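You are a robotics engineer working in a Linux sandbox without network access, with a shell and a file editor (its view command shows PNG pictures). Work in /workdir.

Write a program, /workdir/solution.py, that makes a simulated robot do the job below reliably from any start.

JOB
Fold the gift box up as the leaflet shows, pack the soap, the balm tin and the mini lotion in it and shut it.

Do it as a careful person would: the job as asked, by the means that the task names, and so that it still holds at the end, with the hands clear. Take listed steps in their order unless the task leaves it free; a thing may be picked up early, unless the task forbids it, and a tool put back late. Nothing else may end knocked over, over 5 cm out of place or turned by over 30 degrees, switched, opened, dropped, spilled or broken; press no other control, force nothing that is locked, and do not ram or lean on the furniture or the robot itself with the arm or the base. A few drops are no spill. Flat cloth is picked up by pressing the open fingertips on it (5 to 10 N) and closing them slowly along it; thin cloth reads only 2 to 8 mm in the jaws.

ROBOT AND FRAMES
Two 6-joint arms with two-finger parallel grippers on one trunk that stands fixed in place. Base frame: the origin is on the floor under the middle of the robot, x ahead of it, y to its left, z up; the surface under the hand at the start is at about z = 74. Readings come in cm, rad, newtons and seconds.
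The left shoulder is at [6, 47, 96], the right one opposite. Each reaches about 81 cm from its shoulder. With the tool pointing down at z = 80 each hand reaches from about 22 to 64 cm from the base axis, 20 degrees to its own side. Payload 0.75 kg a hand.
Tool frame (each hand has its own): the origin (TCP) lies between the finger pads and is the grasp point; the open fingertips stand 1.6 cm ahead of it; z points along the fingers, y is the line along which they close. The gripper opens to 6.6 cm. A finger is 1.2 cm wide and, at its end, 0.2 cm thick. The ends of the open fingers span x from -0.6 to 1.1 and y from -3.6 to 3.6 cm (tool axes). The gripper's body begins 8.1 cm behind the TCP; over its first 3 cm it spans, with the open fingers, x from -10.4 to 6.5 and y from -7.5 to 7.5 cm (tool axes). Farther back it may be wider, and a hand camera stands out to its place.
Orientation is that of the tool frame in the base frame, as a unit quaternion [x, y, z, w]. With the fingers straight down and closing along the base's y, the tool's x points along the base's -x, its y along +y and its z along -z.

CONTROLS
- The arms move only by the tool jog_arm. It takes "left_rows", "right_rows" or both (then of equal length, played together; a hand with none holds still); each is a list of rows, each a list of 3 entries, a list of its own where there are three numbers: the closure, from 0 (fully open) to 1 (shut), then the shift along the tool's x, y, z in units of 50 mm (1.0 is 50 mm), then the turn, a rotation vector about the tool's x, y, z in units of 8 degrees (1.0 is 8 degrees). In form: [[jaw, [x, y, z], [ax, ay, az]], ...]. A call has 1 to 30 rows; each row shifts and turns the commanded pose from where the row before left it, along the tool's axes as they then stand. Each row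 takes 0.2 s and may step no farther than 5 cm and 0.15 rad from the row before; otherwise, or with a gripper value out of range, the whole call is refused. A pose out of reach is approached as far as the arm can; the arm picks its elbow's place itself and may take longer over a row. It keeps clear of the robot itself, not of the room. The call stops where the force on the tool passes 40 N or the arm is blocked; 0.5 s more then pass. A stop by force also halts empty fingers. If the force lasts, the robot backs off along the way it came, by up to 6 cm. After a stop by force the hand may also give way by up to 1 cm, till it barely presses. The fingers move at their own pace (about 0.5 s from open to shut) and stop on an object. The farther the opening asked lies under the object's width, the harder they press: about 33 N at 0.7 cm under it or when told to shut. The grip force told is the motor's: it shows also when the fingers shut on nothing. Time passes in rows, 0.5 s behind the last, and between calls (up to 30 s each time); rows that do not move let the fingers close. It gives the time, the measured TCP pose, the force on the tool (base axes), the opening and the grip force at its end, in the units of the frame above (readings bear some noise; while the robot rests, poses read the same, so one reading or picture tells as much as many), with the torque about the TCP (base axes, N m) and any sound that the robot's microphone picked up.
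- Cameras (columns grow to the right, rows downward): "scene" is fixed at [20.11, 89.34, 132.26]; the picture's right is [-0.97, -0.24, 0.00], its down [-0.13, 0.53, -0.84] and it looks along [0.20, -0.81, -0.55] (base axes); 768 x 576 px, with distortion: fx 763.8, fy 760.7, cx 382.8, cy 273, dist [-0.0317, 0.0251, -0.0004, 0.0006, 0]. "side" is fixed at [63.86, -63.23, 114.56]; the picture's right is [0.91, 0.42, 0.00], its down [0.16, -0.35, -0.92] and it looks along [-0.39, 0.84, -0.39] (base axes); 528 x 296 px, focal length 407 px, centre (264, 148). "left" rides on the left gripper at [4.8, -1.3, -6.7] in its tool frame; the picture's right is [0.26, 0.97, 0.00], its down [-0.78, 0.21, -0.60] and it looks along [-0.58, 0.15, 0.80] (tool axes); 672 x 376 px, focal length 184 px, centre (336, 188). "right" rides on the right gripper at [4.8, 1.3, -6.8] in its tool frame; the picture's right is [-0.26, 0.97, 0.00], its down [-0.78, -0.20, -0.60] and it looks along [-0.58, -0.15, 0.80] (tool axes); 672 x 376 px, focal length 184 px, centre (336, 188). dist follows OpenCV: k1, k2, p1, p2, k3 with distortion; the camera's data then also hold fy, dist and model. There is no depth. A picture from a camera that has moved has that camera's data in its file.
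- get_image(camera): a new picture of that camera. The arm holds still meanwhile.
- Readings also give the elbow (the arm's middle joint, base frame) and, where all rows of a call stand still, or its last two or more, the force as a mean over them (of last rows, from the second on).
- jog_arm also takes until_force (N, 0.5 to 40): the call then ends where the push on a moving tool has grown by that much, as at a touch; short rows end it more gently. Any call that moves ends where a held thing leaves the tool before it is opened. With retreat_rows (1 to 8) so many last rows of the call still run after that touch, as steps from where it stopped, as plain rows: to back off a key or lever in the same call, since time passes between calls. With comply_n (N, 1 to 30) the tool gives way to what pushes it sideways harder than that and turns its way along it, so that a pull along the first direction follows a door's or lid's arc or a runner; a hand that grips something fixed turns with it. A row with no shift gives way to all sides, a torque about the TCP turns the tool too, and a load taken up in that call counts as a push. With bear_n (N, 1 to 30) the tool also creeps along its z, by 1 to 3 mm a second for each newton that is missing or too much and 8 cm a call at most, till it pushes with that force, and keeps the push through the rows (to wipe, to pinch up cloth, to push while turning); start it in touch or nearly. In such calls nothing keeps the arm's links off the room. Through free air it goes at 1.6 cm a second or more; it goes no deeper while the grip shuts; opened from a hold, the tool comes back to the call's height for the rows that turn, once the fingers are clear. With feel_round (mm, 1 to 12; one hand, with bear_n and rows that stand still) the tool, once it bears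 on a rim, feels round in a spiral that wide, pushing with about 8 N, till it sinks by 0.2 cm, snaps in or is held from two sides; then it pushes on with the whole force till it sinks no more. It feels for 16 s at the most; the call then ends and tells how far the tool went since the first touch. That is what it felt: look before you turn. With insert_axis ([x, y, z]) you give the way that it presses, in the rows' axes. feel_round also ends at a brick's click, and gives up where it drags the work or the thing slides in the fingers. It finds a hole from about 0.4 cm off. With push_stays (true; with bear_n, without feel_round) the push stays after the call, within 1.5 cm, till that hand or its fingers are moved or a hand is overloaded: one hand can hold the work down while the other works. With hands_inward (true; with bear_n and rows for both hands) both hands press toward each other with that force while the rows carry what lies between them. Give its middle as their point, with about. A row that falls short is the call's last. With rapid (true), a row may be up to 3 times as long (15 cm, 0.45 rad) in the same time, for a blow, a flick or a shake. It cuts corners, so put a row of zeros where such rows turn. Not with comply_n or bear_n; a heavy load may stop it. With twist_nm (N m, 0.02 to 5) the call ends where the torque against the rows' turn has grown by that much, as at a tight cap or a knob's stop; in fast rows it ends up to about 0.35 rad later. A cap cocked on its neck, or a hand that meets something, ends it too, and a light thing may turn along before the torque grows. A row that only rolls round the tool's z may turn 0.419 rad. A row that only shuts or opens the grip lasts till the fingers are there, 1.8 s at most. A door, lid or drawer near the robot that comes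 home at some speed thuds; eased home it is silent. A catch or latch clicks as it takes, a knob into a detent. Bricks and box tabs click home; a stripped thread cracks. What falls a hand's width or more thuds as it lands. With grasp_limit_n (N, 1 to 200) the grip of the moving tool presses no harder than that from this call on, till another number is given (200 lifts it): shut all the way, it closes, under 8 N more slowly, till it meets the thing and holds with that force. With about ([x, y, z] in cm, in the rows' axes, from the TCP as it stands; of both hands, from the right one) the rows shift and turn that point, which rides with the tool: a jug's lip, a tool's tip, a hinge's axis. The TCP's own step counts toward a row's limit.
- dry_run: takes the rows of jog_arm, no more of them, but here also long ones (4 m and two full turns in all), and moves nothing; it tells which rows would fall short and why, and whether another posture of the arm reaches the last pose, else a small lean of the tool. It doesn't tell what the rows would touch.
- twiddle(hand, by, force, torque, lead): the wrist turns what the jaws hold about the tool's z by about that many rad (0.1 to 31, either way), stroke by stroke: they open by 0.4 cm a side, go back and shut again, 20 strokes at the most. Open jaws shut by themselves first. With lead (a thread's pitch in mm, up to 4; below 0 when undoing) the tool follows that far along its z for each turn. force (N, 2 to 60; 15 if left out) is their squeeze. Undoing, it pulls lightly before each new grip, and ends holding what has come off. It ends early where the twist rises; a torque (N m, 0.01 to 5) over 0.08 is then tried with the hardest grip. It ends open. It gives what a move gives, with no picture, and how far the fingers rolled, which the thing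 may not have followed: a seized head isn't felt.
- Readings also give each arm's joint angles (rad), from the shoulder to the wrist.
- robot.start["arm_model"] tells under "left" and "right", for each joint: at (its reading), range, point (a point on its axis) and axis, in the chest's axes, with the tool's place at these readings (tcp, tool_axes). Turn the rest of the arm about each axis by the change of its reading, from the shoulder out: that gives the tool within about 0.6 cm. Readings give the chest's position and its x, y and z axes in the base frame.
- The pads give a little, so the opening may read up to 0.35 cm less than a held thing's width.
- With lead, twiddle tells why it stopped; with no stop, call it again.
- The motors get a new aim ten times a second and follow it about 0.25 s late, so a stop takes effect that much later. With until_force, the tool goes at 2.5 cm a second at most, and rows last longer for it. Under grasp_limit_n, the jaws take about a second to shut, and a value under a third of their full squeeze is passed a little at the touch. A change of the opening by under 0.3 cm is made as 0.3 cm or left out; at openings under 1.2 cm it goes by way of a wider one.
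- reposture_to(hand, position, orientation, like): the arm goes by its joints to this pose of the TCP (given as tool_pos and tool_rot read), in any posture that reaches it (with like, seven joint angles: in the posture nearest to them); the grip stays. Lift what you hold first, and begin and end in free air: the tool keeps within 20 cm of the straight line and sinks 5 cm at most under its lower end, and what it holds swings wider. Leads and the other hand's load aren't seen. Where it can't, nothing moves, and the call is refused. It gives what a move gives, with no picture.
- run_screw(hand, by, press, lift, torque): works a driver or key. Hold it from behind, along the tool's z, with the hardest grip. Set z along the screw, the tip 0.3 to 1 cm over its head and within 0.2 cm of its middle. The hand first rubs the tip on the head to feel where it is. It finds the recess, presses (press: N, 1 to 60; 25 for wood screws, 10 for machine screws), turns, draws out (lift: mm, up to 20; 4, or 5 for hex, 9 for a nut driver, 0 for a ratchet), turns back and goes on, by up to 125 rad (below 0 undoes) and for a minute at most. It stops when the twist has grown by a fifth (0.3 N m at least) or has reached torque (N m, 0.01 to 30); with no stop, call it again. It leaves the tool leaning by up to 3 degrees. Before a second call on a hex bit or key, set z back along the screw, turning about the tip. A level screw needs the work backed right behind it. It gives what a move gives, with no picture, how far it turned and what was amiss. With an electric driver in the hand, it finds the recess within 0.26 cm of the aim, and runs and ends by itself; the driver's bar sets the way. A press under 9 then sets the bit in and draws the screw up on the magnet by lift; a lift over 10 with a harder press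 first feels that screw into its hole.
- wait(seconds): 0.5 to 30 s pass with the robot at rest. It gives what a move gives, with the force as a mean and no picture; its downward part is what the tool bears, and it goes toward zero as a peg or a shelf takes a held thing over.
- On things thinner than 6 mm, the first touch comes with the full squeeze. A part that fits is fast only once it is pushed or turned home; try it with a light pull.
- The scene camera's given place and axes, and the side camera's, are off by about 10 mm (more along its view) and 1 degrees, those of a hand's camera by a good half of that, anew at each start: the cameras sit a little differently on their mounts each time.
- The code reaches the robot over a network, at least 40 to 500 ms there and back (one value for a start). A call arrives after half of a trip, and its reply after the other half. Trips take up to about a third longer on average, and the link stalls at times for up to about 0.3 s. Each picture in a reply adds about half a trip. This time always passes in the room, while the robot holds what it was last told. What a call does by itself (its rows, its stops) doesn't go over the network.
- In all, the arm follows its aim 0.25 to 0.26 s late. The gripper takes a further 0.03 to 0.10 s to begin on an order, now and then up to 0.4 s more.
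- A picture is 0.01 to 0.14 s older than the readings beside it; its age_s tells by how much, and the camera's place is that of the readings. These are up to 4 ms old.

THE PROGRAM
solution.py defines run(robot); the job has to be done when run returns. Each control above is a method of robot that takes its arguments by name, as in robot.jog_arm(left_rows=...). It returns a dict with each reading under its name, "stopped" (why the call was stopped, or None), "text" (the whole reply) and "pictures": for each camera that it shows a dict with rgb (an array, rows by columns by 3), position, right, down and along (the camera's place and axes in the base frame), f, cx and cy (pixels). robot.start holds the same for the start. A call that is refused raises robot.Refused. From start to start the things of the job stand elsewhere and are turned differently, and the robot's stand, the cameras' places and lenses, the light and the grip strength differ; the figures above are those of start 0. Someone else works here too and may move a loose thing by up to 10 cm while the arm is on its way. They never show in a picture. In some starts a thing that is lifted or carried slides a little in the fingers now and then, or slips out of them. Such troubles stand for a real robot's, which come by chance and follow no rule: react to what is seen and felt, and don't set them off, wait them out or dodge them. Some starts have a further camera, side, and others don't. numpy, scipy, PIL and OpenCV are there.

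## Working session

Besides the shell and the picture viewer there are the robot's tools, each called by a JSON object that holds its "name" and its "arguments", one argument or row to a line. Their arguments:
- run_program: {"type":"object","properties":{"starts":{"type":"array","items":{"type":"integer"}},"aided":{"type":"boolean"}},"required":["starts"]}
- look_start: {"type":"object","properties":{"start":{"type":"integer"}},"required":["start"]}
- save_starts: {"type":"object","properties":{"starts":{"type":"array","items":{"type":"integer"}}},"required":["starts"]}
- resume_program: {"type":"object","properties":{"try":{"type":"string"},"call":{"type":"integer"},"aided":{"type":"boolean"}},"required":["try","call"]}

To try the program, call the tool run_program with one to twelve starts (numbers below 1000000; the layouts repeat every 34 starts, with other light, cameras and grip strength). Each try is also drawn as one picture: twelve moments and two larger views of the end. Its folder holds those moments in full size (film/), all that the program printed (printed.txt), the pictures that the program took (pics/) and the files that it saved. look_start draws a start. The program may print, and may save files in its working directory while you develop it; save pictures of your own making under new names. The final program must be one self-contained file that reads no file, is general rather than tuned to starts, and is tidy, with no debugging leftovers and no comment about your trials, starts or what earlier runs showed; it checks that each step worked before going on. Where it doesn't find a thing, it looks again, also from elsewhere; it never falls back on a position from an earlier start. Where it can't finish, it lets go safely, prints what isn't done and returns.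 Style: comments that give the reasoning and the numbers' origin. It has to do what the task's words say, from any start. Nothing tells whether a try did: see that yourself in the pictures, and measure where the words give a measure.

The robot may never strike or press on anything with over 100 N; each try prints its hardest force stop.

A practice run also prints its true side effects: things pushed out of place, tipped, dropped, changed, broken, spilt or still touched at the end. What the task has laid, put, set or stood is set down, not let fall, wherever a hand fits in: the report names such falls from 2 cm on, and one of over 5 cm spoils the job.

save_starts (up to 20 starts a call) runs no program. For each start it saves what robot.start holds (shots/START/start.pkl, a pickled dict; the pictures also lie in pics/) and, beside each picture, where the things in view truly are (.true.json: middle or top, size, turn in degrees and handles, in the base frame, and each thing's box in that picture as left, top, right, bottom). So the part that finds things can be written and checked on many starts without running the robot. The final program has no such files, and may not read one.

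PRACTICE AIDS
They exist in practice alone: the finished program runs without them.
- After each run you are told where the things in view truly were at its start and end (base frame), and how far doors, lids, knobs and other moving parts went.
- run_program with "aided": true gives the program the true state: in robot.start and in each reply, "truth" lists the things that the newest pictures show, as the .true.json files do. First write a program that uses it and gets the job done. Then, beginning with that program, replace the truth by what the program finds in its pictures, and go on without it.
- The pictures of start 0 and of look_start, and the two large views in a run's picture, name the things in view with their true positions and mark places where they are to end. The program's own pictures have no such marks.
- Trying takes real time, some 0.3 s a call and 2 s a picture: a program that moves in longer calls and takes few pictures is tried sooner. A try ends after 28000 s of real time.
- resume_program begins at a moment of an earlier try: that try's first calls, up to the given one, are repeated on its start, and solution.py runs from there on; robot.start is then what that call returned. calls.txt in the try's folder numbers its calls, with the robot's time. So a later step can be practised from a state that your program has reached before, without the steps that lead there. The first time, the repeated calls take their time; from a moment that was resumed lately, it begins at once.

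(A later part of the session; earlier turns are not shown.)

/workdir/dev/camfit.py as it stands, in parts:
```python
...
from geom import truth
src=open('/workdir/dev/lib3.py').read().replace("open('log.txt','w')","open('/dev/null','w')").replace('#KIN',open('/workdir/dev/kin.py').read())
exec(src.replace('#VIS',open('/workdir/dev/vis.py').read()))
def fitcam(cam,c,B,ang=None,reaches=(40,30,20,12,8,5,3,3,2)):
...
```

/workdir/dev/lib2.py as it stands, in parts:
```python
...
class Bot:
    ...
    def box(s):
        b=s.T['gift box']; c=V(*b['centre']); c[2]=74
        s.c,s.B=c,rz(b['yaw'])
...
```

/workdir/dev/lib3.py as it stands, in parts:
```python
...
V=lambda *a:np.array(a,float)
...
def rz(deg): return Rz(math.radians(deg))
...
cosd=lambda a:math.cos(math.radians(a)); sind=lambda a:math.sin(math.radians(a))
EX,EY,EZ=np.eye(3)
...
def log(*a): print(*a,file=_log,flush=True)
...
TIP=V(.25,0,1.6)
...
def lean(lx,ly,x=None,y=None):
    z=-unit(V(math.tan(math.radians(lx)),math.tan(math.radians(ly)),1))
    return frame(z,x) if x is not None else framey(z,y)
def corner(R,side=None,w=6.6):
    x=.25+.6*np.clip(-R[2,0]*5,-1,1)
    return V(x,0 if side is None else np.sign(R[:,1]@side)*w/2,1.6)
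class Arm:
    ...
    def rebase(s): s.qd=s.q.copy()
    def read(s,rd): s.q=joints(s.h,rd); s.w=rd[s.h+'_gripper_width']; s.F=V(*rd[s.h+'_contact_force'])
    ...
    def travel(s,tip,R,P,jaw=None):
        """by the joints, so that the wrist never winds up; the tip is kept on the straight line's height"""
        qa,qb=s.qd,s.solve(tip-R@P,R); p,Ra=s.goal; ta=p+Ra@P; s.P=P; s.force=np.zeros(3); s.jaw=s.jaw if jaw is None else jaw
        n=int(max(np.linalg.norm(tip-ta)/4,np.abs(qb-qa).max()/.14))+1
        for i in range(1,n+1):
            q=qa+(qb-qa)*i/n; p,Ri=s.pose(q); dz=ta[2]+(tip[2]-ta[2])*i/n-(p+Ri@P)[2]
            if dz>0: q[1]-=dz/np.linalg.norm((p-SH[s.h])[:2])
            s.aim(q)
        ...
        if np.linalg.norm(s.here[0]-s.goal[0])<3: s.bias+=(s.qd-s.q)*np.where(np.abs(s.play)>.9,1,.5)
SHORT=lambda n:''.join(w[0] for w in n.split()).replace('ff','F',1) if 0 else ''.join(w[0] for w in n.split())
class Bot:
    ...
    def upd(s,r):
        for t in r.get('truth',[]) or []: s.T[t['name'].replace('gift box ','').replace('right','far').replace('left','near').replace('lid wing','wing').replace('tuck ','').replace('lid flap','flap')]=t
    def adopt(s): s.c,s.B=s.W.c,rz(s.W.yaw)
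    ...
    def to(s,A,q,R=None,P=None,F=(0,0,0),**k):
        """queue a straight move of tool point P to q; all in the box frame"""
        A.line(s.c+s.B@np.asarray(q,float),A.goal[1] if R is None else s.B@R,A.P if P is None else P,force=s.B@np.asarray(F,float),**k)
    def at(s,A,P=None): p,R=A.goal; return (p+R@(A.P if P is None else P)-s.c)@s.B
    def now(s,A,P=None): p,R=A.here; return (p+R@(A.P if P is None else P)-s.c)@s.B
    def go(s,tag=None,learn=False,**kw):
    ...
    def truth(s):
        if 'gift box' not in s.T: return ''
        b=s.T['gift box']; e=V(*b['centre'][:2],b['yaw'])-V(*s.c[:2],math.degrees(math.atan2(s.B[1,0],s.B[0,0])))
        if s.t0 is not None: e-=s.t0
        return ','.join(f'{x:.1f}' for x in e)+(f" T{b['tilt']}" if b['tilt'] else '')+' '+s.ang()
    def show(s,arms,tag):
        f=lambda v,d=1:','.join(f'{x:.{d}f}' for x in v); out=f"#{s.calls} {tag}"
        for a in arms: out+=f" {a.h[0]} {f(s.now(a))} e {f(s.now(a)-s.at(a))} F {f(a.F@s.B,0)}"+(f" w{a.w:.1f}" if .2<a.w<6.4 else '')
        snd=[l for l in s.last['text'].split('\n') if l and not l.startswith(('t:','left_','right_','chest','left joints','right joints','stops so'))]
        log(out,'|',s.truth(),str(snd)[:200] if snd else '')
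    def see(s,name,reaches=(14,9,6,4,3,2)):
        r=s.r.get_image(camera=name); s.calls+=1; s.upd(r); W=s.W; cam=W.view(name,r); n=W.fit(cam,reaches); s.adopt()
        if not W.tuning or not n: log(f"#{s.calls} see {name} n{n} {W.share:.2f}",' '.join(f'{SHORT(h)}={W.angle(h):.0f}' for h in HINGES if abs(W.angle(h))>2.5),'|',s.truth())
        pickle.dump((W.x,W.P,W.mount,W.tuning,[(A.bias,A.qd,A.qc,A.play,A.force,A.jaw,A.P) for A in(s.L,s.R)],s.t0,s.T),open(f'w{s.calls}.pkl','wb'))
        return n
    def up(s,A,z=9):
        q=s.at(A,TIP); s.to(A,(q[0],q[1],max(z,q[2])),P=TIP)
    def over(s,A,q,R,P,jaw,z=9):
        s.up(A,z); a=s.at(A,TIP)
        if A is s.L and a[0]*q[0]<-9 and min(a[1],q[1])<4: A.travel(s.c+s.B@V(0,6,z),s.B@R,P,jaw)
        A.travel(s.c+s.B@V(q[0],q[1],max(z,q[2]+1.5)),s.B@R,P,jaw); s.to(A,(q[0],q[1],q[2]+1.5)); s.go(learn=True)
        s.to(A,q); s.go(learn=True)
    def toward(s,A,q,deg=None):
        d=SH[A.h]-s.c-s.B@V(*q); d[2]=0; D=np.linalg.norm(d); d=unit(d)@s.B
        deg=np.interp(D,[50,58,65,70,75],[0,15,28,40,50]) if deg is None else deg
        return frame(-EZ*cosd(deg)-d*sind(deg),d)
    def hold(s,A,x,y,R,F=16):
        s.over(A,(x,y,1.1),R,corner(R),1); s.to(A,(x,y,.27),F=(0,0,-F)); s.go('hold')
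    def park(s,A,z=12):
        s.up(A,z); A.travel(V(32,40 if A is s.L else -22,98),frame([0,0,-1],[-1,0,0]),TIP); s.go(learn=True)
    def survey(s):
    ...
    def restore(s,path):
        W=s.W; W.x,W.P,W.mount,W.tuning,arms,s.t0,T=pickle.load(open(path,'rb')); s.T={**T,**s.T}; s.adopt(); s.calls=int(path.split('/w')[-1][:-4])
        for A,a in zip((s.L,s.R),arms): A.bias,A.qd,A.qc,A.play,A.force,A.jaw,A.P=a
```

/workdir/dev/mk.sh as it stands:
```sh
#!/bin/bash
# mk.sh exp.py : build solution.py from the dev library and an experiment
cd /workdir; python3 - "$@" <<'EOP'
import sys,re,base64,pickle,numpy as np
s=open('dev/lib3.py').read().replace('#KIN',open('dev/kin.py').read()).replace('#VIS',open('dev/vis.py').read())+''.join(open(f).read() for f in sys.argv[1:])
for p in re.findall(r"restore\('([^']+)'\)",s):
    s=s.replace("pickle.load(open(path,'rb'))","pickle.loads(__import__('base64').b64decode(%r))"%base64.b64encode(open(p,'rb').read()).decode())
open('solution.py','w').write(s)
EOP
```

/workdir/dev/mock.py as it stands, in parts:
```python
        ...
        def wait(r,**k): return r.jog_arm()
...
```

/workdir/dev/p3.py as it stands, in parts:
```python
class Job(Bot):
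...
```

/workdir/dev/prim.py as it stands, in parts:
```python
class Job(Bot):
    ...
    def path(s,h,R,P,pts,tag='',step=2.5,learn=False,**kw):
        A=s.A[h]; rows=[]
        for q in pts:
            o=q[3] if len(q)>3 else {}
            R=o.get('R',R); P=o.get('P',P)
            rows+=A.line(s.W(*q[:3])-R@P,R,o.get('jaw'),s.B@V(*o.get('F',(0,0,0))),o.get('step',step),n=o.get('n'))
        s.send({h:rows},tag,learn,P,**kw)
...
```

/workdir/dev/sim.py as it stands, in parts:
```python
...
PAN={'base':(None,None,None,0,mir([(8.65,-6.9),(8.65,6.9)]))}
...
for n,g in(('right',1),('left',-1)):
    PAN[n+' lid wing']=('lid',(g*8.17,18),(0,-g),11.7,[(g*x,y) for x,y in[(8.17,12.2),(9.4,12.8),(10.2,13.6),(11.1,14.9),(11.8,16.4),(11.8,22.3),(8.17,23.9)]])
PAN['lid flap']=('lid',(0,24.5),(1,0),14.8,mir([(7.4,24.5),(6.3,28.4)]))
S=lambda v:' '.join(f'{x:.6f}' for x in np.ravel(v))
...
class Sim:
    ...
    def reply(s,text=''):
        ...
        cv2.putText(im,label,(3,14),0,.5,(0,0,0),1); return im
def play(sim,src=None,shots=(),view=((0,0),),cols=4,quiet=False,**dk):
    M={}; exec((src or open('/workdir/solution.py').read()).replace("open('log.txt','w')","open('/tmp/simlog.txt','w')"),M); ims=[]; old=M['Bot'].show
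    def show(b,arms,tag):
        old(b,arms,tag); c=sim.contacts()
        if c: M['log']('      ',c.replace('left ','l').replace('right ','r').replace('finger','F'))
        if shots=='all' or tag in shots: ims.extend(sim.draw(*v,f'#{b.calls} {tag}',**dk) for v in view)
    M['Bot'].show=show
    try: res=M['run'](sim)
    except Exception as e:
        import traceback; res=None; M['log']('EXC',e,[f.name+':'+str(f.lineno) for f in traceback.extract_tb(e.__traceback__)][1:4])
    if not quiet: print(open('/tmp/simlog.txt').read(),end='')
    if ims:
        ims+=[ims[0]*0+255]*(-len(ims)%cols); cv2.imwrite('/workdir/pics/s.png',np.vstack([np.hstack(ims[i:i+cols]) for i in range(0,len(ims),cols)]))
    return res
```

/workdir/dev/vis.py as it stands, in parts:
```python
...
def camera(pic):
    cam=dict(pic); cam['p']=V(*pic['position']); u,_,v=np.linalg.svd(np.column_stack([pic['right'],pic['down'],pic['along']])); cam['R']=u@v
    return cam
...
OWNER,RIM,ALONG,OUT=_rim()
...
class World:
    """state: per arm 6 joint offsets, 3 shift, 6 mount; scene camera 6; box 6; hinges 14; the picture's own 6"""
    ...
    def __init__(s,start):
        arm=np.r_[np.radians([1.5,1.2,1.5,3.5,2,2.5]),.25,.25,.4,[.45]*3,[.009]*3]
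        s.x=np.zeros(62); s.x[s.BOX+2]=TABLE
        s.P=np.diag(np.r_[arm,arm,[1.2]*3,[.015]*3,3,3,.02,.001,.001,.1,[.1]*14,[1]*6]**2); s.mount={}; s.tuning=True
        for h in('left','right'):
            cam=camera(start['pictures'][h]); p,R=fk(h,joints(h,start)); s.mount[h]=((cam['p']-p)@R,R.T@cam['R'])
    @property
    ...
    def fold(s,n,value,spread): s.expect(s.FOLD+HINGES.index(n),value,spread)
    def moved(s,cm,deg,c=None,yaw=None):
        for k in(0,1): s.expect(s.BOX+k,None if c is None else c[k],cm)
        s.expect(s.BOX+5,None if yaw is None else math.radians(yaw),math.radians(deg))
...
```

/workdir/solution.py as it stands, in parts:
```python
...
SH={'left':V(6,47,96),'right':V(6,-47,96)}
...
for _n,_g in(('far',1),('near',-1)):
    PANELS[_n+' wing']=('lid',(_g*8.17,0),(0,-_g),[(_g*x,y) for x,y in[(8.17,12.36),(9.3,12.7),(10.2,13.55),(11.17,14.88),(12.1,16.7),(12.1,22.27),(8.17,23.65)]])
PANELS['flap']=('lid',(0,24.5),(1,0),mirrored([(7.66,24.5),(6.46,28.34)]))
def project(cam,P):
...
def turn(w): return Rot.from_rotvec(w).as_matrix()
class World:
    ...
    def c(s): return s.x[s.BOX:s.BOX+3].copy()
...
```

```bash
cd /workdir; cat $(dev/L)/log.txt | cut -c1-200; ls $(dev/L)/pics | tail -10
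```

```text
cal [ 1.  -0.3  0.2 -2.1 -0.5 -1.8] [-0.    0.03 -0.29  0.16  0.01 -0.7 ] [ 1.2  0.3 -0.7 -2.6 -1.2 -0.2] [-0.04 -0.01 -0.13  0.05 -0.   -0.73] [-0.24 -0.02  0.  ]
#41 press l -0.2,12.2,0.1 e -0.2,0.2,-0.1 F -4,3,10 r -6.2,-14.8,0.1 e -0.2,-0.3,-0.1 F -1,-3,10 | 0.1,0.0,-0.7  
#42 drag l 0.2,11.9,0.2 e 0.2,-0.1,-0.1 F 3,-2,-2 r -6.1,-14.8,0.3 e -0.1,-0.3,0.1 F -2,-6,10 | 1.4,-1.4,-6.0  
#43 off l 0.4,11.9,2.6 e 0.4,-0.1,0.3 F -1,-1,-1 r -5.9,-14.7,2.1 e 0.1,-0.2,-0.1 F 1,1,-2 | 1.4,-1.4,-6.0  
#44 see left n99 0.94  | 0.2,-0.1,0.4 
#48 hold r -0.7,-5.3,0.1 e 0.3,-0.3,-0.1 F -0,-5,23 | 0.2,-0.1,0.4  
#49 see left n133 0.92  | 0.1,-0.1,0.3 
#50 see scene n219 0.93  | 0.1,-0.1,0.3 
#54 swing l -13.3,-1.5,-0.2 e -0.4,0.1,0.0 F 1,-2,-0 | 0.1,0.0,0.3  
#55 butt l -13.3,-1.3,-0.1 e 0.1,0.2,0.1 F -4,-2,-2 | 0.1,0.0,0.3  
#56 see left n54 1.00  | 0.1,0.0,0.3 
#57 see scene n204 0.92  | 0.1,0.0,0.4 
#58 lift l -11.4,-0.7,2.9 e 1.0,0.6,0.3 F -1,-1,-2 | 0.2,0.0,-0.6  
#59 see left n92 0.95 ns=-3 | 0.2,0.0,-0.6 
059_left.json
059_left.png
060_scene.json
060_scene.png
067_left.json
067_left.png
068_scene.json
068_scene.png
070_left.json
070_left.png
```

```bash
cd /workdir; head -70 $(dev/L)/calls.txt | tail -8 | cut -c1-150; python3 -c "
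import cv2,numpy as np
d='$(dev/L)/pics/'
a=cv2.imread(d+'067_left.png'); b=cv2.imread(d+'068_scene.png')
g=lambda x:np.clip((x/255.)**.6*255,0,255).astype(np.uint8)
a2=cv2.resize(a[100:220,330:490],None,fx=4.2,fy=4.2,interpolation=cv2.INTER_CUBIC)
o=np.zeros((880,1440,3),np.uint8); o[:376,:672]=a; o[376:376+a2.shape[0],:672]=a2; o[:576,672:]=b
cv2.imwrite('pics/v.png',g(o))"
```

```text
52 81.7 s jog_arm
53 82.5 s jog_arm
54 83.8 s jog_arm
55 84.6 s jog_arm
56 84.7 s get_image
57 84.8 s get_image
58 86.3 s jog_arm
59 86.4 s get_image
```

View /workdir/pics/v.png

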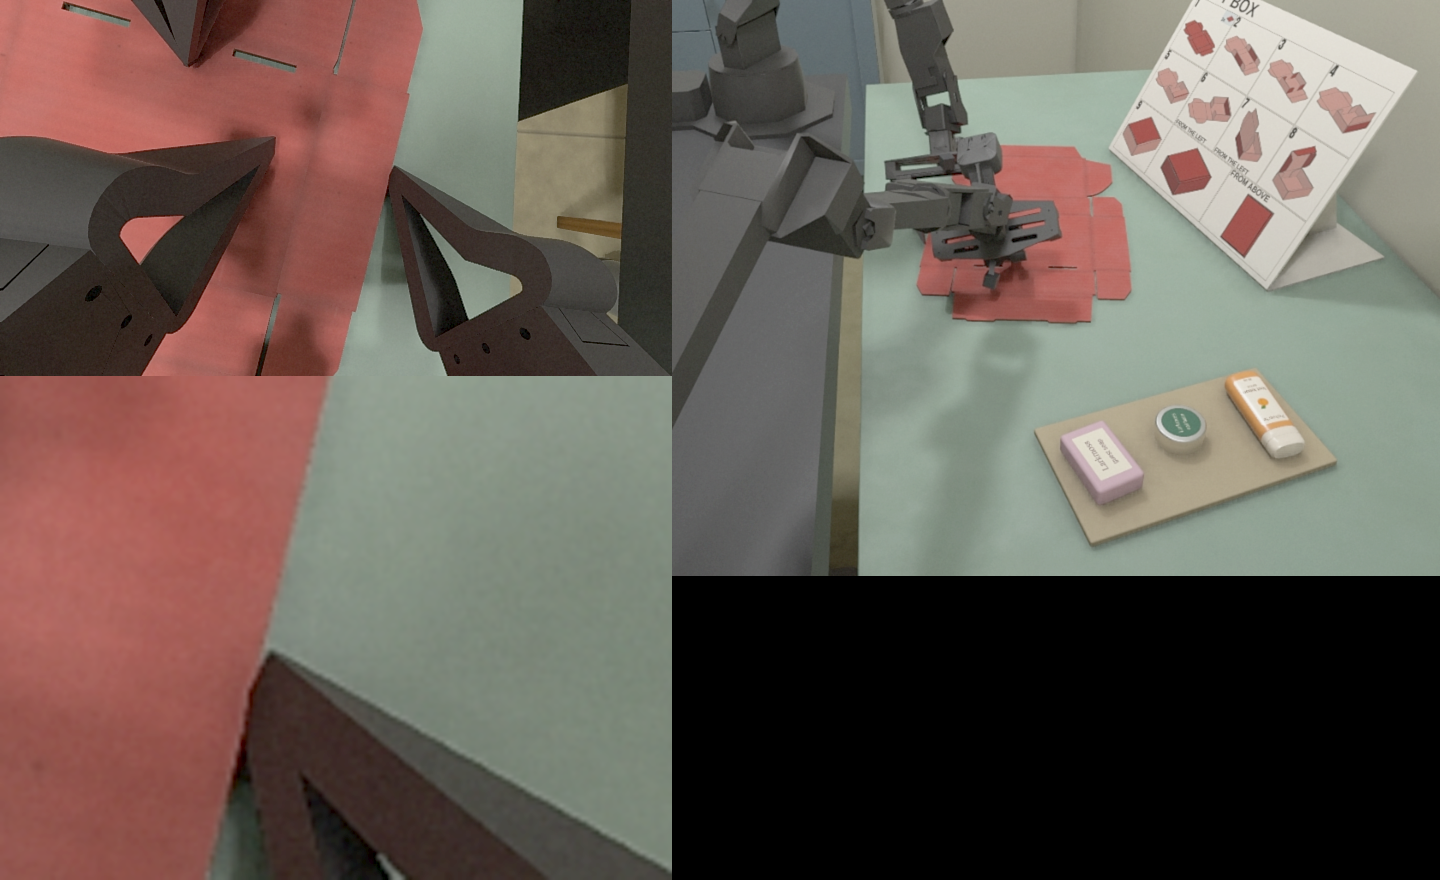

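```bash
cd /workdir
cat > dev/e14.py <<'EOF'
def run(robot):
    b=Job(robot); L,R=b.L,b.R; b.restore('runs/018_start33/w50.pkl'); A=L; u=-EX; Ln=4.76
    L.travel(b.c+b.B@V(-14.5,8,6),b.B@lean(-7,36,x=-EY),TIP,0); b.go()
    for lx,ly,F,Fz,pre in((-7,36,8,6,0),(-7,36,12,6,0),(-15,36,8,2,0),(-15,36,8,6,0),(-15,20,8,6,0),(-7,20,8,6,0),(-15,36,8,6,1),(-7,36,8,6,1),(-15,20,12,6,1),(-22,30,8,6,0)):
        Rm=lean(lx,ly,x=-EY); o=V(-8.65,0,0); q=o+u*(Ln+.35); log('---',lx,ly,F,Fz,pre)
        b.over(A,q+EZ*.7,Rm,corner(Rm,u),0,z=2.5); b.to(A,q-EZ*.15,F=-EZ*3); b.go('down')
        q=b.now(A); way=(q-o)@u-Ln
        b.to(A,q-u*way,F=-u*5-EZ*3,step=.3); b.to(A,q-u*way,F=-u*F-EZ*Fz); b.go('butt'); A.rebase(); h=b.now(A)-u*Ln
        def arc(a,r,fr,fn,**k): b.to(A,h+u*r*cosd(a)+EZ*(r*sind(a)+.14*(1-cosd(a))),F=u*(-fr*cosd(a)-fn*sind(a))+EZ*(-fr*sind(a)+fn*cosd(a)),**k)
        if pre: arc(.9,Ln,F,0,n=2); b.go('pre')
        for a in(7,14): arc(a,Ln,F,1.2,n=1)
        b.go('lift'); arc(3,Ln,F*.6,0,n=2); arc(3,Ln+1,0,0); b.go(); b.W.moved(.4,1.5); b.W.fold('near side',2,3); b.see('left')
EOF
dev/mk.sh dev/p3.py dev/e14.py; sed -i "s/f=lambda v,d=1:','.join(f'{x:.{d}f}' for x in v); out/f=lambda v,d=2:','.join(f'{x:.{d}f}' for x in v); out/" solution.py
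```

```text
(no output)
```

{"name": "resume_program", "arguments": {
  "try": "018_start33",
  "call": 50,
  "aided": true
}}

```text
start 33: the program crashed; ended at 76 s after 0 calls; force stops 0; side effects: gift is still touched; picture: runs/019_start33/film.png
truly, at the start (base frame, cm): gift box middle [36.6, 10.9, 74.1], turned -13.0 degrees; soap middle [41.5, -20.7, 75.9], turned 107.0 degrees; gift box inside top [36.7, 11.1, 74.3], turned -13.0 degrees; balm tin middle [50.0, -18.1, 75.8], turned 91.0 degrees; mini lotion middle [58.8, -17.5, 75.9], turned -174.0 degrees; gift box front wall middle [34.5, 1.8, 74.1], turned to -0.0 degrees (shut 90.0, open 0.0); gift box left side middle [25.9, 13.5, 74.1], turned to 0.0 degrees (shut 90.0, open 0.0); gift box wall top middle [33.8, -0.8, 74.1], turned to -0.0 degrees (shut 90.0, open 0.0); gift box back wall middle [38.8, 20.0, 74.1], turned to -0.0 degrees (shut 90.0, open 0.0); gift box left front ear middle [23.7, 4.2, 74.1], turned to -0.0 degrees (shut 90.0, open 0.0); gift box inner wall middle [33.2, -3.5, 74.1], turned to 0.0 degrees (shut 90.0, open 0.0); gift box left back ear middle [28.0, 22.5, 74.1], turned to 0.0 degrees (shut 90.0, open 0.0); gift box right side middle [47.4, 8.4, 74.1], turned to 0.0 degrees (shut 90.0, open 0.0); gift box right front ear middle [45.2, -0.9, 74.1], turned to -0.0 degrees (shut 90.0, open 0.0); gift box right back ear middle [49.5, 17.4, 74.1], turned to 0.0 degrees (shut 90.0, open 0.0); gift box lid middle [40.8, 28.5, 74.1], turned to -0.0 degrees (shut 90.0, open 0.0)
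truly, at the end (base frame, cm): gift box middle [41.2, 19.6, 74.1], turned -11.0 degrees; soap middle [41.5, -20.7, 75.9], turned 107.0 degrees; gift box inside top [41.2, 19.8, 74.3], turned -11.0 degrees; balm tin middle [50.0, -18.1, 75.8], turned 91.0 degrees; mini lotion middle [58.8, -17.5, 75.9], turned -174.0 degrees; gift box front wall middle [39.3, 10.5, 74.2], turned to 0.3 degrees (shut 90.0, open 0.0); gift box wall top middle [38.8, 7.8, 74.2], turned to -0.1 degrees (shut 90.0, open 0.0); gift box inner wall middle [38.3, 5.2, 74.2], turned to 0.1 degrees (shut 90.0, open 0.0); gift box left front ear middle [28.5, 12.5, 74.2], turned to 0.1 degrees (shut 90.0, open 0.0); gift box left side middle [30.3, 21.8, 74.1], turned to 0.0 degrees (shut 90.0, open 0.0); gift box right front ear middle [50.1, 8.1, 74.2], turned to 0.1 degrees (shut 90.0, open 0.0); gift box right side middle [52.0, 17.4, 74.1], turned to 0.0 degrees (shut 90.0, open 0.0); gift box back wall middle [43.0, 28.8, 74.1], turned to 0.0 degrees (shut 90.0, open 0.0); gift box lid middle [44.7, 37.4, 74.2], turned to -0.0 degrees (shut 90.0, open 0.0); gift box left back ear middle [32.2, 30.9, 74.2], turned to 0.0 degrees (shut 90.0, open 0.0); gift box left lid wing middle [35.0, 39.7, 74.2], turned to 0.1 degrees (shut 90.0, open 0.0)
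truly, parts that move: gift box front wall turns from 90 (shut) to 0 (open) degrees: -0 at the start, -0 to 0.3 on the way, 0.3 at the end; gift box left side turns from 90 (shut) to 0 (open) degrees: 0 at the start, 0 to 0 on the way, 0 at the end; gift box wall top turns from 90 (shut) to 0 (open) degrees: -0 at the start, -0.1 to -0 on the way, -0.1 at the end; gift box back wall turns from 90 (shut) to 0 (open) degrees: -0 at the start, -0 to -0 on the way, 0 at the end; gift box left front ear turns from 90 (shut) to 0 (open) degrees: -0 at the start, -0 to 0.1 on the way, 0.1 at the end; gift box inner wall turns from 90 (shut) to 0 (open) degrees: 0 at the start, 0 to 0.1 on the way, 0.1 at the end; gift box left back ear turns from 90 (shut) to 0 (open) degrees: 0 at the start, 0 to 0 on the way, 0 at the end; gift box right side turns from 90 (shut) to 0 (open) degrees: 0 at the start, 0 to 0 on the way, 0 at the end
Traceback (most recent call last):
  File "solution.py", line 413, in run
    b=Job(robot); L,R=b.L,b.R; b.restore('runs/018_start33/w50.pkl'); A=L; u=-EX; Ln=4.76
  File "solution.py", line 253, in __init__
    s.r=robot; s.last=robot.start; s.W=World(s.last); s.L,s.R=[Arm(h,s.last,s.W) for h in ('left','right')]; s.T={}; s.upd(s.last); s.calls=0; s.adopt(); s.t0=None
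                                       ~~~~~^^^^^^^^
  File "solution.py", line 136, in __init__
    cam=camera(start['pictures'][h]); p,R=fk(h,joints(h,start)); s.mount[h]=((cam['p']-p)@R,R.T@cam['R'])
               ~~~~~~~~~~~~~~~~~^^^
KeyError: 'left'
```

```bash
cd /workdir; cat $(dev/L)/log.txt | grep -v see | cut -c1-200
```

```text
(no output)
```

```bash
cd /workdir; python3 - <<'EOF'
s=open('/workdir/dev/lib3.py').read()
s=s.replace("s.r=robot; s.last=robot.start; s.W=World(s.last);","s.r=robot; s.last=robot.start if 'left_joint angles' in robot.start else {**robot.wait(seconds=.5),**robot.start}; s.W=World(s.last);")
open('/workdir/dev/lib3.py','w').write(s)
s=open('/workdir/dev/vis.py').read()
s=s.replace("        for h in('left','right'):\n            cam=camera(start","        for h in{'left','right'}&set(start.get('pictures',())):\n            cam=camera(start")
open('/workdir/dev/vis.py','w').write(s)
EOF
dev/mk.sh dev/p3.py dev/e14.py; sed -i "s/f=lambda v,d=1:','.join(f'{x:.{d}f}' for x in v); out/f=lambda v,d=2:','.join(f'{x:.{d}f}' for x in v); out/" solution.py; python3 dev/mock.py 33 | grep -v "gg': [1-9]" | head; rm -f w*.pkl
```

```text
33 75 None {'lq4': 1.2}
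33 76 None {'lq4': 1.1}
33 77 down {'lq4': 1.1}
33 78 butt {'lq4': 1.1}
33 79 lift {'lq4': 1.1}
33 80 None {'lq4': 1.0}
33 81 None {'lq4': 1.1}
33 83 down {'lq4': 1.9}
33 84 butt {'lq4': 1.9}
33 86 None {'lq4': 1.9}
```

{"name": "resume_program", "arguments": {
  "try": "018_start33",
  "call": 50,
  "aided": true
}}

```text
start 33: the program ran to its end; ended at 153 s after 74 calls; force stops 0; side effects: gift is still touched; picture: runs/020_start33/film.png
truly, at the start (base frame, cm): gift box middle [36.6, 10.9, 74.1], turned -13.0 degrees; soap middle [41.5, -20.7, 75.9], turned 107.0 degrees; gift box inside top [36.7, 11.1, 74.3], turned -13.0 degrees; balm tin middle [50.0, -18.1, 75.8], turned 91.0 degrees; mini lotion middle [58.8, -17.5, 75.9], turned -174.0 degrees; gift box front wall middle [34.5, 1.8, 74.1], turned to -0.0 degrees (shut 90.0, open 0.0); gift box left side middle [25.9, 13.5, 74.1], turned to 0.0 degrees (shut 90.0, open 0.0); gift box wall top middle [33.8, -0.8, 74.1], turned to -0.0 degrees (shut 90.0, open 0.0); gift box back wall middle [38.8, 20.0, 74.1], turned to -0.0 degrees (shut 90.0, open 0.0); gift box left front ear middle [23.7, 4.2, 74.1], turned to -0.0 degrees (shut 90.0, open 0.0); gift box inner wall middle [33.2, -3.5, 74.1], turned to 0.0 degrees (shut 90.0, open 0.0); gift box left back ear middle [28.0, 22.5, 74.1], turned to 0.0 degrees (shut 90.0, open 0.0); gift box right side middle [47.4, 8.4, 74.1], turned to 0.0 degrees (shut 90.0, open 0.0); gift box right front ear middle [45.2, -0.9, 74.1], turned to -0.0 degrees (shut 90.0, open 0.0); gift box right back ear middle [49.5, 17.4, 74.1], turned to 0.0 degrees (shut 90.0, open 0.0); gift box lid middle [40.8, 28.5, 74.1], turned to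 -0.0 degrees (shut 90.0, open 0.0)
truly, at the end (base frame, cm): gift box middle [43.0, 18.8, 74.1], turned -17.0 degrees; soap middle [41.5, -20.7, 75.9], turned 107.0 degrees; gift box inside top [43.1, 19.0, 74.3], turned -17.0 degrees; balm tin middle [50.0, -18.1, 75.8], turned 91.0 degrees; mini lotion middle [58.8, -17.5, 75.9], turned -174.0 degrees; gift box left side middle [32.5, 22.1, 74.4], turned to 6.5 degrees (shut 90.0, open 0.0); gift box front wall middle [40.2, 9.9, 74.2], turned to 0.3 degrees (shut 90.0, open 0.0); gift box wall top middle [39.4, 7.3, 74.2], turned to -0.1 degrees (shut 90.0, open 0.0); gift box left back ear middle [35.2, 31.0, 74.4], turned to 0.0 degrees (shut 90.0, open 0.0); gift box inner wall middle [38.6, 4.7, 74.2], turned to 0.1 degrees (shut 90.0, open 0.0); gift box left front ear middle [29.7, 13.1, 74.4], turned to 0.1 degrees (shut 90.0, open 0.0); gift box right front ear middle [50.7, 6.5, 74.2], turned to 0.2 degrees (shut 90.0, open 0.0); gift box right side middle [53.6, 15.6, 74.2], turned to 0.3 degrees (shut 90.0, open 0.0); gift box back wall middle [45.8, 27.8, 74.1], turned to 0.0 degrees (shut 90.0, open 0.0); gift box left lid wing middle [38.9, 39.4, 74.2], turned to 0.1 degrees (shut 90.0, open 0.0); gift box right back ear middle [56.3, 24.4, 74.2], turned to 0.1 degrees (shut 90.0, open 0.0)
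truly, parts that move: gift box front wall turns from 90 (shut) to 0 (open) degrees: -0 at the start, -0 to 0.3 on the way, 0.3 at the end; gift box left side turns from 90 (shut) to 0 (open) degrees: 0 at the start, 0 to 20.5 on the way, 6.5 at the end; gift box wall top turns from 90 (shut) to 0 (open) degrees: -0 at the start, -0.1 to -0 on the way, -0.1 at the end; gift box back wall turns from 90 (shut) to 0 (open) degrees: -0 at the start, -0 to 0.1 on the way, 0 at the end; gift box left front ear turns from 90 (shut) to 0 (open) degrees: -0 at the start, -0 to 0.1 on the way, 0.1 at the end; gift box inner wall turns from 90 (shut) to 0 (open) degrees: 0 at the start, 0 to 0.1 on the way, 0.1 at the end; gift box left back ear turns from 90 (shut) to 0 (open) degrees: 0 at the start, 0 to 0 on the way, 0 at the end; gift box right side turns from 90 (shut) to 0 (open) degrees: 0 at the start, 0 to 0.3 on the way, 0.3 at the end
```

```bash
cd /workdir; cat $(dev/L)/log.txt | grep -v see | cut -c1-200
```

```text
--- -7 36 8 6 0
#54 down l -13.86,0.04,-0.16 e -0.10,0.04,-0.01 F 1,0,0 | 0.1,0.0,0.3  
#55 butt l -13.31,0.34,-0.19 e 0.10,0.31,-0.03 F -6,1,5 | 0.1,0.0,0.3  
#56 lift l -13.09,0.36,0.97 e 0.08,0.02,0.01 F -5,-1,-6 | 0.1,0.0,-0.7 ns=14 
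--- -7 36 12 6 0
#61 down l -13.66,-0.07,-0.14 e 0.10,-0.07,0.01 F -2,2,6 | 0.1,-0.1,-0.6  
#62 butt l -13.08,0.04,-0.17 e 0.33,0.11,-0.02 F -12,-1,5 | 0.1,-0.1,-0.6  
#63 lift l -12.35,0.41,1.05 e 0.58,0.37,0.06 F -8,1,-5 | 0.7,-0.4,-1.6 ns=16 
--- -15 36 8 2 0
#68 down l -13.78,-0.01,-0.11 e -0.02,-0.01,0.04 F -5,4,10 | 0.2,-0.2,-0.6  
#69 butt l -13.14,0.00,-0.08 e 0.27,0.01,0.02 F -9,1,2 | 0.2,-0.2,-0.6  
#70 lift l -12.96,0.05,0.99 e 0.04,0.05,-0.08 F -8,-1,-5 | 0.2,-0.2,-0.6 ns=15 
--- -15 36 8 6 0
#75 down l -13.54,0.23,-0.13 e 0.22,0.23,0.02 F -3,2,8 | 0.2,-0.1,-0.1 ns=3 
#76 butt l -13.47,0.21,-0.11 e -0.06,-0.02,0.03 F -8,-0,8 | 0.2,-0.1,-0.1 ns=3 
#77 lift l -12.96,0.45,1.01 e 0.37,0.24,-0.04 F -5,-1,-6 | 0.2,-0.1,-0.1 ns=17 
--- -15 20 8 6 0
#82 down l -14.05,0.18,-0.06 e -0.29,0.18,0.09 F -13,11,22 | 0.1,-0.1,0.3 ns=3 
#83 butt l -14.00,0.17,-0.10 e -0.59,-0.01,-0.04 F -12,3,4 | 0.1,-0.1,0.3 ns=3 
#84 lift l -13.03,0.38,1.29 e 0.82,0.21,0.23 F -2,-2,-5 | 0.2,-0.1,-0.7 ns=18 
--- -7 20 8 6 0
#89 down l -13.79,0.14,-0.11 e -0.03,0.14,0.04 F -5,5,13 | 0.2,-0.1,-0.5  
#90 butt l -13.26,0.23,-0.15 e 0.15,0.09,-0.03 F -10,0,6 | 0.2,-0.1,-0.5  
#91 lift l -13.01,0.30,0.91 e 0.11,0.07,-0.10 F -8,1,-5 | 0.2,-0.1,-0.5 ns=14 
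--- -15 36 8 6 1
#96 down l -13.62,0.07,-0.08 e 0.14,0.07,0.07 F -5,3,8 | 0.1,-0.1,0.0 ns=4 
#97 butt l -13.16,0.10,-0.09 e 0.25,0.03,-0.01 F -7,-1,3 | 0.1,-0.1,0.0 ns=4 
#98 pre l -13.18,0.10,-0.10 e -0.02,0.00,-0.09 F -9,1,-3 | 0.1,-0.1,0.0 ns=4 
#99 lift l -12.75,0.14,1.12 e 0.27,0.05,0.05 F -6,-1,-5 | 0.2,-0.2,0.0 ns=18 
--- -7 36 8 6 1
#104 down l -13.71,-0.03,-0.11 e 0.05,-0.03,0.04 F -3,-0,8 | 0.1,-0.0,-0.4 ns=5 
#105 butt l -13.73,-0.01,-0.17 e -0.32,0.02,-0.06 F -14,4,16 | 0.1,-0.0,-0.4 ns=5 
#106 pre l -13.15,0.13,-0.09 e 0.58,0.14,0.01 F -3,-1,-2 | 0.1,-0.0,-0.4 ns=5 
#107 lift l -13.00,0.12,0.98 e 0.59,0.13,-0.00 F -4,-1,-5 | 0.1,-0.0,-0.4 ns=18 
--- -15 20 12 6 1
#112 down l -14.07,0.19,-0.11 e -0.31,0.19,0.04 F -13,11,22 | 0.1,-0.2,-0.3 ns=5 
#113 butt l -13.07,0.15,-0.08 e 0.34,-0.03,0.04 F -11,-0,5 | 0.1,-0.3,-0.3 ns=4 
#114 pre l -12.68,0.33,0.01 e 0.39,0.18,0.01 F -10,3,0 | 0.5,-0.4,-1.3 ns=5 
#115 lift l -12.45,0.32,1.15 e 0.48,0.16,0.07 F -9,0,-3 | 0.5,-0.5,-1.3 ns=19 
--- -22 30 8 6 0
#120 down l -13.70,0.17,-0.09 e 0.06,0.17,0.06 F -9,5,14 | 0.1,-0.2,-0.0 ns=6 
#121 butt l -13.08,0.18,-0.07 e 0.33,0.01,0.02 F -8,-1,4 | 0.1,-0.2,-0.0 ns=5 
#122 lift l -12.86,0.19,1.21 e 0.08,0.01,0.12 F -8,0,-4 | 0.1,-0.2,-0.0 ns=20 
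```

```bash
cd /workdir
cat > /tmp/a.py <<'EOF'
import sys; sys.path.insert(0,'dev')
from camfit import *
from scipy.spatial import cKDTree
rim=RIM[:,:2]
for s in range(34):
    T=truth(s); b=T['gift box']; p=T.get('parts board'); lf=T.get('leaflet')
    if p is None: print(s,'no board'); continue
    G=np.stack(np.meshgrid(np.linspace(-7,7,29),np.linspace(-12.8,12.8,52)),-1).reshape(-1,2)@rz(p['yaw'])[:2,:2].T+p['centre'][:2]; K=cKDTree(G)
    o=[]
    for x,yaw in((41,0),(41,-15),(38,0)):
        o.append(next(y for y in np.arange(5,30,.5) if K.query(rim@rz(yaw)[:2,:2].T+(x,y))[0].min()>1 and y>G[:,1].max()))
    print(s,'box',b['centre'][:2],b['yaw'],'board',p['centre'][:2],p['yaw'],'ymin',*o,'leaf',lf and (lf['centre'][:2],lf['yaw']))
EOF
python3 /tmp/a.py
```

```text
0 box [37.6, 21.3] 46.0 board [41.4, -11.2] -106.0 ymin 16.5 15.0 17.0 leaf None
1 box [33.5, 15.8] -25.0 board [42.6, -15.6] -108.0 ymin 13.0 11.5 13.0 leaf None
2 box [41.6, 24.6] -5.0 board [45.0, -10.1] -34.0 ymin 22.5 22.0 22.5 leaf None
3 box [48.3, 24.7] -3.0 board [44.3, -12.9] 2.0 ymin 18.0 19.5 18.0 leaf None
4 box [37.9, 12.8] 10.0 board [38.0, -17.0] 117.0 ymin 13.0 13.5 13.0 leaf None
5 box [42.9, 4.1] 6.0 board [49.5, -25.5] -172.0 ymin 5.5 6.5 5.0 leaf None
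6 no board
7 box [40.9, 7.1] 19.0 board [47.1, -22.4] 143.0 ymin 10.0 8.5 6.5 leaf None
8 box [49.1, 22.2] 26.0 board [50.5, -12.8] 84.0 ymin 13.5 14.5 13.5 leaf None
9 no board
10 box [36.1, 21.7] -6.0 board [43.6, -10.2] 129.0 ymin 21.5 19.5 19.0 leaf ([68.0, 34.0], -79.0)
11 box [38.3, 6.4] -17.0 board [45.3, -18.2] -63.0 ymin 9.5 9.0 8.0 leaf None
12 box [33.9, 14.7] -8.0 board [43.8, -18.9] -67.0 ymin 9.0 8.5 8.0 leaf None
13 no board
14 box [34.3, 4.9] -6.0 board [39.3, -25.7] -124.0 ymin 5.0 5.0 5.5 leaf None
15 box [36.4, 10.1] -20.0 board [34.9, -24.8] 8.0 ymin 7.0 7.5 7.0 leaf None
16 box [46.4, 6.4] 0.0 board [37.9, -18.7] -95.0 ymin 7.0 7.5 7.0 leaf None
17 box [50.4, 20.1] -1.0 board [45.0, -16.4] 159.0 ymin 16.0 17.5 16.0 leaf None
18 box [42.4, 12.0] -19.0 board [45.0, -22.6] -11.0 ymin 9.5 10.0 9.5 leaf None
19 no board
20 box [32.6, 5.7] -36.0 board [40.5, -18.8] 117.0 ymin 11.5 10.5 10.0 leaf None
21 box [43.9, 22.5] 27.0 board [39.6, -11.9] 131.0 ymin 20.0 21.5 20.0 leaf None
22 no board
23 box [33.5, 26.5] 2.0 board [38.2, -9.6] -47.0 ymin 22.5 23.5 22.5 leaf None
24 box [40.3, 19.8] 27.0 board [45.8, -14.9] -118.0 ymin 15.5 15.0 15.5 leaf None
25 no board
26 box [43.5, 12.9] -2.0 board [42.0, -15.7] 96.0 ymin 10.0 11.0 10.0 leaf None
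27 no board
28 box [44.5, 18.3] -31.0 board [55.1, -19.4] 69.0 ymin 10.0 10.0 10.0 leaf None
29 no board
30 box [44.5, 9.9] 2.0 board [50.9, -20.5] 4.0 ymin 10.5 11.5 10.0 leaf None
31 no board
32 no board
33 no board
```

```bash
cd /workdir; python3 - <<'EOF'
s=open('/workdir/dev/sim.py').read()
s=s.replace("    M['Bot'].show=show\n","""    def see(b,name=None,*a):
        b.upd(sim.reply()); t=b.T['gift box']; W=b.W; W.x[36:38]=t['centre'][:2]; W.x[41]=math.radians(t['yaw']); W.share=1; W.seen=np.full(15,20); W.tuning=False
        for k,n in enumerate(M['HINGES']): W.x[42+k]=b.T[n]['now']
        b.adopt(); return 200
    M['Bot'].show=show; M['Bot'].see=M['Bot'].survey=M['Bot'].restore=see
""").replace(".replace('left ','l').replace('right ','r').replace('finger','F')",".replace('left f','Lf').replace('right f','Rf').replace('Lfront','near front').replace('Rfront','far front').replace('finger','F').replace('Lfinger','L').replace('left side','ns').replace('right side','fs')")
s=s.replace("13.45","13.41").replace("[(8.17,12.2),(9.4,12.8),(10.2,13.6),(11.1,14.9),(11.8,16.4),(11.8,22.3),(8.17,23.9)]","[(8.17,12.36),(9.3,12.7),(10.2,13.55),(11.17,14.88),(12.1,16.7),(12.1,22.27),(8.17,23.65)]").replace("[(7.4,24.5),(6.3,28.4)]","[(7.66,24.5),(6.46,28.34)]")
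s=s.replace("def play(sim,src=None","def folds(**k):\n    names={''.join(w[0] for w in n.replace('left','near').replace('right','far').replace('lid wing','wing').replace('lid flap','flap').split()):n for n in PAN if n!='base'}; names['fw']='front wall'; names['gw']='right lid wing'\n    return {names[a]:v for a,v in k.items()}\ndef play(sim,src=None")
open('/workdir/dev/sim.py','w').write(s)
s=open('/workdir/dev/lib3.py').read()
s=s.replace("SHORT=lambda n:''.join(w[0] for w in n.split()).replace('ff','F',1) if 0 else ''.join(w[0] for w in n.split())","SHORT=lambda n:'gw' if n=='far wing' else ''.join(w[0] for w in n.split())")
open('/workdir/dev/lib3.py','w').write(s)
EOF
cat > dev/p4.py <<'EOF'
def wall_arc(b,A,o,u):
    """moves on a circle about the hinge through o: angle, radius, push toward the hinge, push round it"""
    def arc(a,r,fr,fn,**k): b.to(A,o+u*r*cosd(a)+EZ*(r*sind(a)+.14*(1-cosd(a))),F=u*(-fr*cosd(a)-fn*sind(a))+EZ*(-fr*sind(a)+fn*cosd(a)),**k)
    return arc
class Job(Bot):
    def drag(s,x,y,yaw,F=7):
        pts={s.L:V(0,12,.27),s.R:min([V(-11,-9,.27),V(-6,-14.5,.27)],key=lambda q:np.linalg.norm(s.c+s.B@q-SH['right']))}
        for A,q in pts.items():
            R=s.toward(A,q); s.over(A,q+EZ*.8,R,corner(R),1)
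        for A,q in pts.items(): s.to(A,q,F=(0,0,-F))
        s.go('press')
        c0,y0=s.c.copy(),s.W.yaw; c1=V(x,y,TABLE); n=int(max(np.linalg.norm(c1-c0),abs(yaw-y0)/5))+1
        for i in range(1,n+1):
            s.c=c0+(c1-c0)*i/n; s.B=rz(y0+(yaw-y0)*i/n)
            for A,q in pts.items(): s.to(A,q,s.toward(A,q),F=(0,0,-F),n=1)
        s.go('drag')
        for A,q in pts.items(): s.to(A,q+EZ*2)
        s.up(s.L,10); s.go('off'); s.W.moved(2,8,c1,yaw); s.see('left',(30,20,12,8,5,3,2))
    def check(s,cam,cm=.5,deg=2,**folds):
        s.W.moved(cm,deg)
        for n,v in folds.items(): s.W.fold(n.replace('_',' '),*v)
        return s.see(cam)
    def nudge(s,A,R,o,u,L,need,top,F=8):
        for i in range(5):
            q=o+u*(L+.4); s.over(A,q+EZ*.7,R,corner(R,u),0,z=2.5 if np.linalg.norm(s.at(A)-q)<14 else 9)
            s.to(A,q-EZ*.15,F=-EZ*3); s.go(); q=s.now(A); q-=u*((q-o)@u-L)
            s.to(A,q,F=-u*5-EZ*3,step=.3); s.to(A,q,F=-u*F-EZ*4); s.go('butt'); A.rebase(); h=s.now(A)-u*L; arc=wall_arc(s,A,h,u)
            for a in np.linspace(0,top,5)[1:]: arc(a,L-.05,F-1,need(a)/L,n=1)
            s.go('lift'); held=np.linalg.norm(s.now(A)-h)>L-.45
            if held: arc(top*.6,L,5,need(0)/L*.5)
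            arc(top*.5,L+1.2,0,0); s.go('free')
            if held: return
    def side(s,name,R,y1,y2):
        sg=1 if name=='far_side' else -1; L=4.76; need=lambda a:.355*(.45*a+14); A=s.L; u=EX*sg
        s.nudge(A,R,V(sg*8.65,y1,0),u,L,need,35); s.check('left',**{name:(9,6)})
        arc=wall_arc(s,A,V(sg*8.65,y2,0),u)
        arc(0,L+.9,0,0); s.go(); arc(0,L-.5,2,0)
        for a,r in((10,4.3),(20,4.1),(30,3.9),(40,3.7),(55,3.6),(68,3.6)): arc(a,r,3*(a<35),need(a)/4.5)
        s.go('scoop')
        arc(80,3.6,0,need(80)/4,jaw=.55,P=corner(R,u,3),n=3)
        for a in range(92,141,12): arc(a,3.7,0,need(a)/3.9)
        s.go('over')
        for a in range(125,60,-15): arc(a,4,0,max(0,(a-70)/10))
        arc(62,6.4,0,0); s.up(A,9); s.go('rest'); s.check('left',**{name:(67,8)})
    def ear(s,A,sg,e,R,R2=None,gap=1.2):
        r=3.8; z=3.4; hx,hy=9.6,6.57; P=V(.25,0,.3); R2=R if R2 is None else R2; w=Rot.from_matrix(R2@R.T).as_rotvec()
        s.over(A,(sg*13.5,e*(hy+r),z),R,P,1)
        for a in range(0,121,15): s.to(A,(sg*(hx-r*sind(a)),e*(hy+r*cosd(a)),z),turn(w*min(1,a/90))@R)
        s.go('ear120')
        s.to(A,(sg*(hx-2.8),e*(hy-3),z)); s.to(A,(sg*(hx-gap),e*(hy-3.6),z),step=1); s.go('pressed')
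        s.to(A,(sg*(hx-3.6),e*(hy-2.8),z)); s.to(A,(sg*(hx-4.4),e*(hy-.5),z+.5)); s.to(A,(sg*(hx-4.4),e*(hy+1.5),z+2)); s.to(A,(sg*(hx-4.4),e*(hy+1.5),9)); s.go('rest')
EOF
cat > /tmp/e.py <<'EOF'
def run(robot):
    b=Job(robot); L,R=b.L,b.R; b.survey(); b.park(L)
    b.hold(R,-5,-15,lean(-15,-35,x=-EY),20); b.see('left')
    b.ear(L,1,-1,lean(LX,LY,x=-EY),lean(LX2,LY2,x=-EY))
EOF
dev/mk.sh dev/p4.py /tmp/e.py; cat > /tmp/t.py <<'EOF'
import sys,time; sys.path.insert(0,'/workdir/dev')
from sim import *
src=open('/workdir/solution.py').read()
for v in((-15,15,-15,15),(-15,0,-20,-15),(-5,15,-10,-20),(-25,-15,-25,-15)):
  for mu in((1,.45),(1.5,1)):
    print(v,mu); play(Sim((41,23.5,-5),folds(fs=(55,135),ns=135,fbe=165,nbe=165),mu=mu),'LX,LY,LX2,LY2=%s\n'%(v,)+src,quiet=True)
    print(''.join(l for l in open('/tmp/simlog.txt').readlines()[2:]),end='')
EOF
time python3 /tmp/t.py | sed 's/ F [-0-9,]*//; s/ [nf]be=[-0-9]*//g; s/ ns=[0-9]*//; s/RF[-1]*.inner wall:[0-9]*//g; s/inner wall.RF[-1]*:[0-9]*//g' | grep -v '^ *$' | cut -c1-170
```

```text
(-15, 15, -15, 15) (1, 0.45)
#7 ear120 l 6.8,-6.3,4.6 e 0.5,-1.6,1.2 | -1.0,0.6,3.8 ffe=113 fs=76 
       far front ear/LF-1:5 
#8 pressed l 8.6,-4.5,4.2 e 0.2,-1.5,0.8 | -2.2,1.1,7.8 ffe=125 fs=45 
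       far front ear/LF-1:4 
#9 rest l 5.6,-8.3,9.4 e 0.4,-0.3,0.4 | -2.2,1.1,8.0 ffe=62 fs=68 
(-15, 15, -15, 15) (1.5, 1)
#7 ear120 l 6.5,-6.9,4.6 e 0.2,-2.2,1.2 | -0.2,0.2,0.8 T1 ffe=122 fs=90 fw=-4 
       far front ear/LF-1:6 
#8 pressed l 8.5,-5.1,4.4 e 0.1,-2.2,1.0 | -0.4,0.3,1.5 T1 ffe=151 fs=61 fw=-3 
       far front ear/LF-1:4 
#9 rest l 5.6,-8.3,9.4 e 0.4,-0.3,0.4 | -0.4,0.3,1.5 ffe=77 fs=68 
(-15, 0, -20, -15) (1, 0.45)
#7 ear120 l 6.4,-6.1,4.0 e 0.1,-1.4,0.6 | -0.7,0.4,2.5 ffe=113 fs=73 
       far front ear/LF-1:4 
#8 pressed l 8.1,-4.7,3.8 e -0.3,-1.7,0.4 | -1.0,0.6,3.6 ffe=146 fs=46 
       far front ear/LF-1:4 
#9 rest l 5.4,-8.3,9.2 e 0.2,-0.2,0.2 | -1.1,0.6,4.0 ffe=75 fs=67 
(-15, 0, -20, -15) (1.5, 1)
#7 ear120 l 6.4,-6.4,4.0 e 0.1,-1.7,0.6 | -0.0,0.0,0.1 T1 ffe=124 fs=88 fw=-5 
       far front ear/LF-1:4 
#8 pressed l 8.1,-5.1,4.0 e -0.3,-2.2,0.6 | -0.2,0.2,0.8 T1 ffe=152 fs=59 fw=-3 
       far front ear/LF-1:4 
#9 rest l 5.4,-8.3,9.2 e 0.2,-0.2,0.2 | -0.2,0.2,1.0 T1 ffe=77 fs=66 
(-5, 15, -10, -20) (1, 0.45)
#7 ear120 l 6.3,-5.9,3.9 e 0.0,-1.2,0.5 | -0.6,0.4,2.2 ffe=119 fs=73 
       far front ear/LF-1:3 
#8 pressed l 8.0,-4.4,3.7 e -0.4,-1.5,0.3 | -0.8,0.5,3.1 ffe=152 fs=49 
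       far front ear/LF-1:4 
#9 rest l 5.4,-8.3,9.2 e 0.2,-0.2,0.2 | -0.9,0.5,3.3 ffe=78 fs=66 
(-5, 15, -10, -20) (1.5, 1)
#7 ear120 l 6.4,-6.1,3.9 e 0.1,-1.4,0.5 | -0.2,0.1,0.7 T1 ffe=122 fs=79 fw=-4 
       far front ear/LF-1:3 
#8 pressed l 8.1,-4.8,3.8 e -0.3,-1.8,0.4 | -0.3,0.2,1.2 T1 ffe=154 fs=58 fw=-3 
       far front ear/LF-1:4 
#9 rest l 5.4,-8.3,9.2 e 0.2,-0.2,0.2 | -0.3,0.2,1.2 T1 ffe=78 fs=66 
(-25, -15, -25, -15) (1, 0.45)
#7 ear120 l 6.6,-6.3,4.2 e 0.3,-1.6,0.8 | -0.8,0.5,3.0 ffe=106 fs=74 
       far front ear/LF-1:4 
#8 pressed l 8.3,-5.0,4.0 e -0.1,-2.0,0.6 | -1.3,0.7,4.7 ffe=132 fs=42 
       far front ear/LF-1:5 
#9 rest l 5.5,-8.4,9.4 e 0.3,-0.3,0.4 | -1.3,0.7,5.0 ffe=67 fs=68 
(-25, -15, -25, -15) (1.5, 1)
#7 ear120 l 6.5,-6.7,4.2 e 0.2,-2.0,0.8 | -0.0,0.0,0.2 T1 ffe=120 fs=90 fw=-4 
       far front ear/LF-1:4 
#8 pressed l 8.3,-5.6,4.2 e -0.1,-2.7,0.8 | -0.3,0.2,1.2 T1 ffe=145 fs=59 fw=-3 
       far front ear/LF-1:5 
#9 rest l 5.5,-8.4,9.4 e 0.3,-0.3,0.4 | -0.4,0.3,1.6 T1 ffe=73 fs=67 fw=-3 
real	0m30.213s
user	0m25.237s
sys	0m0.149s
```

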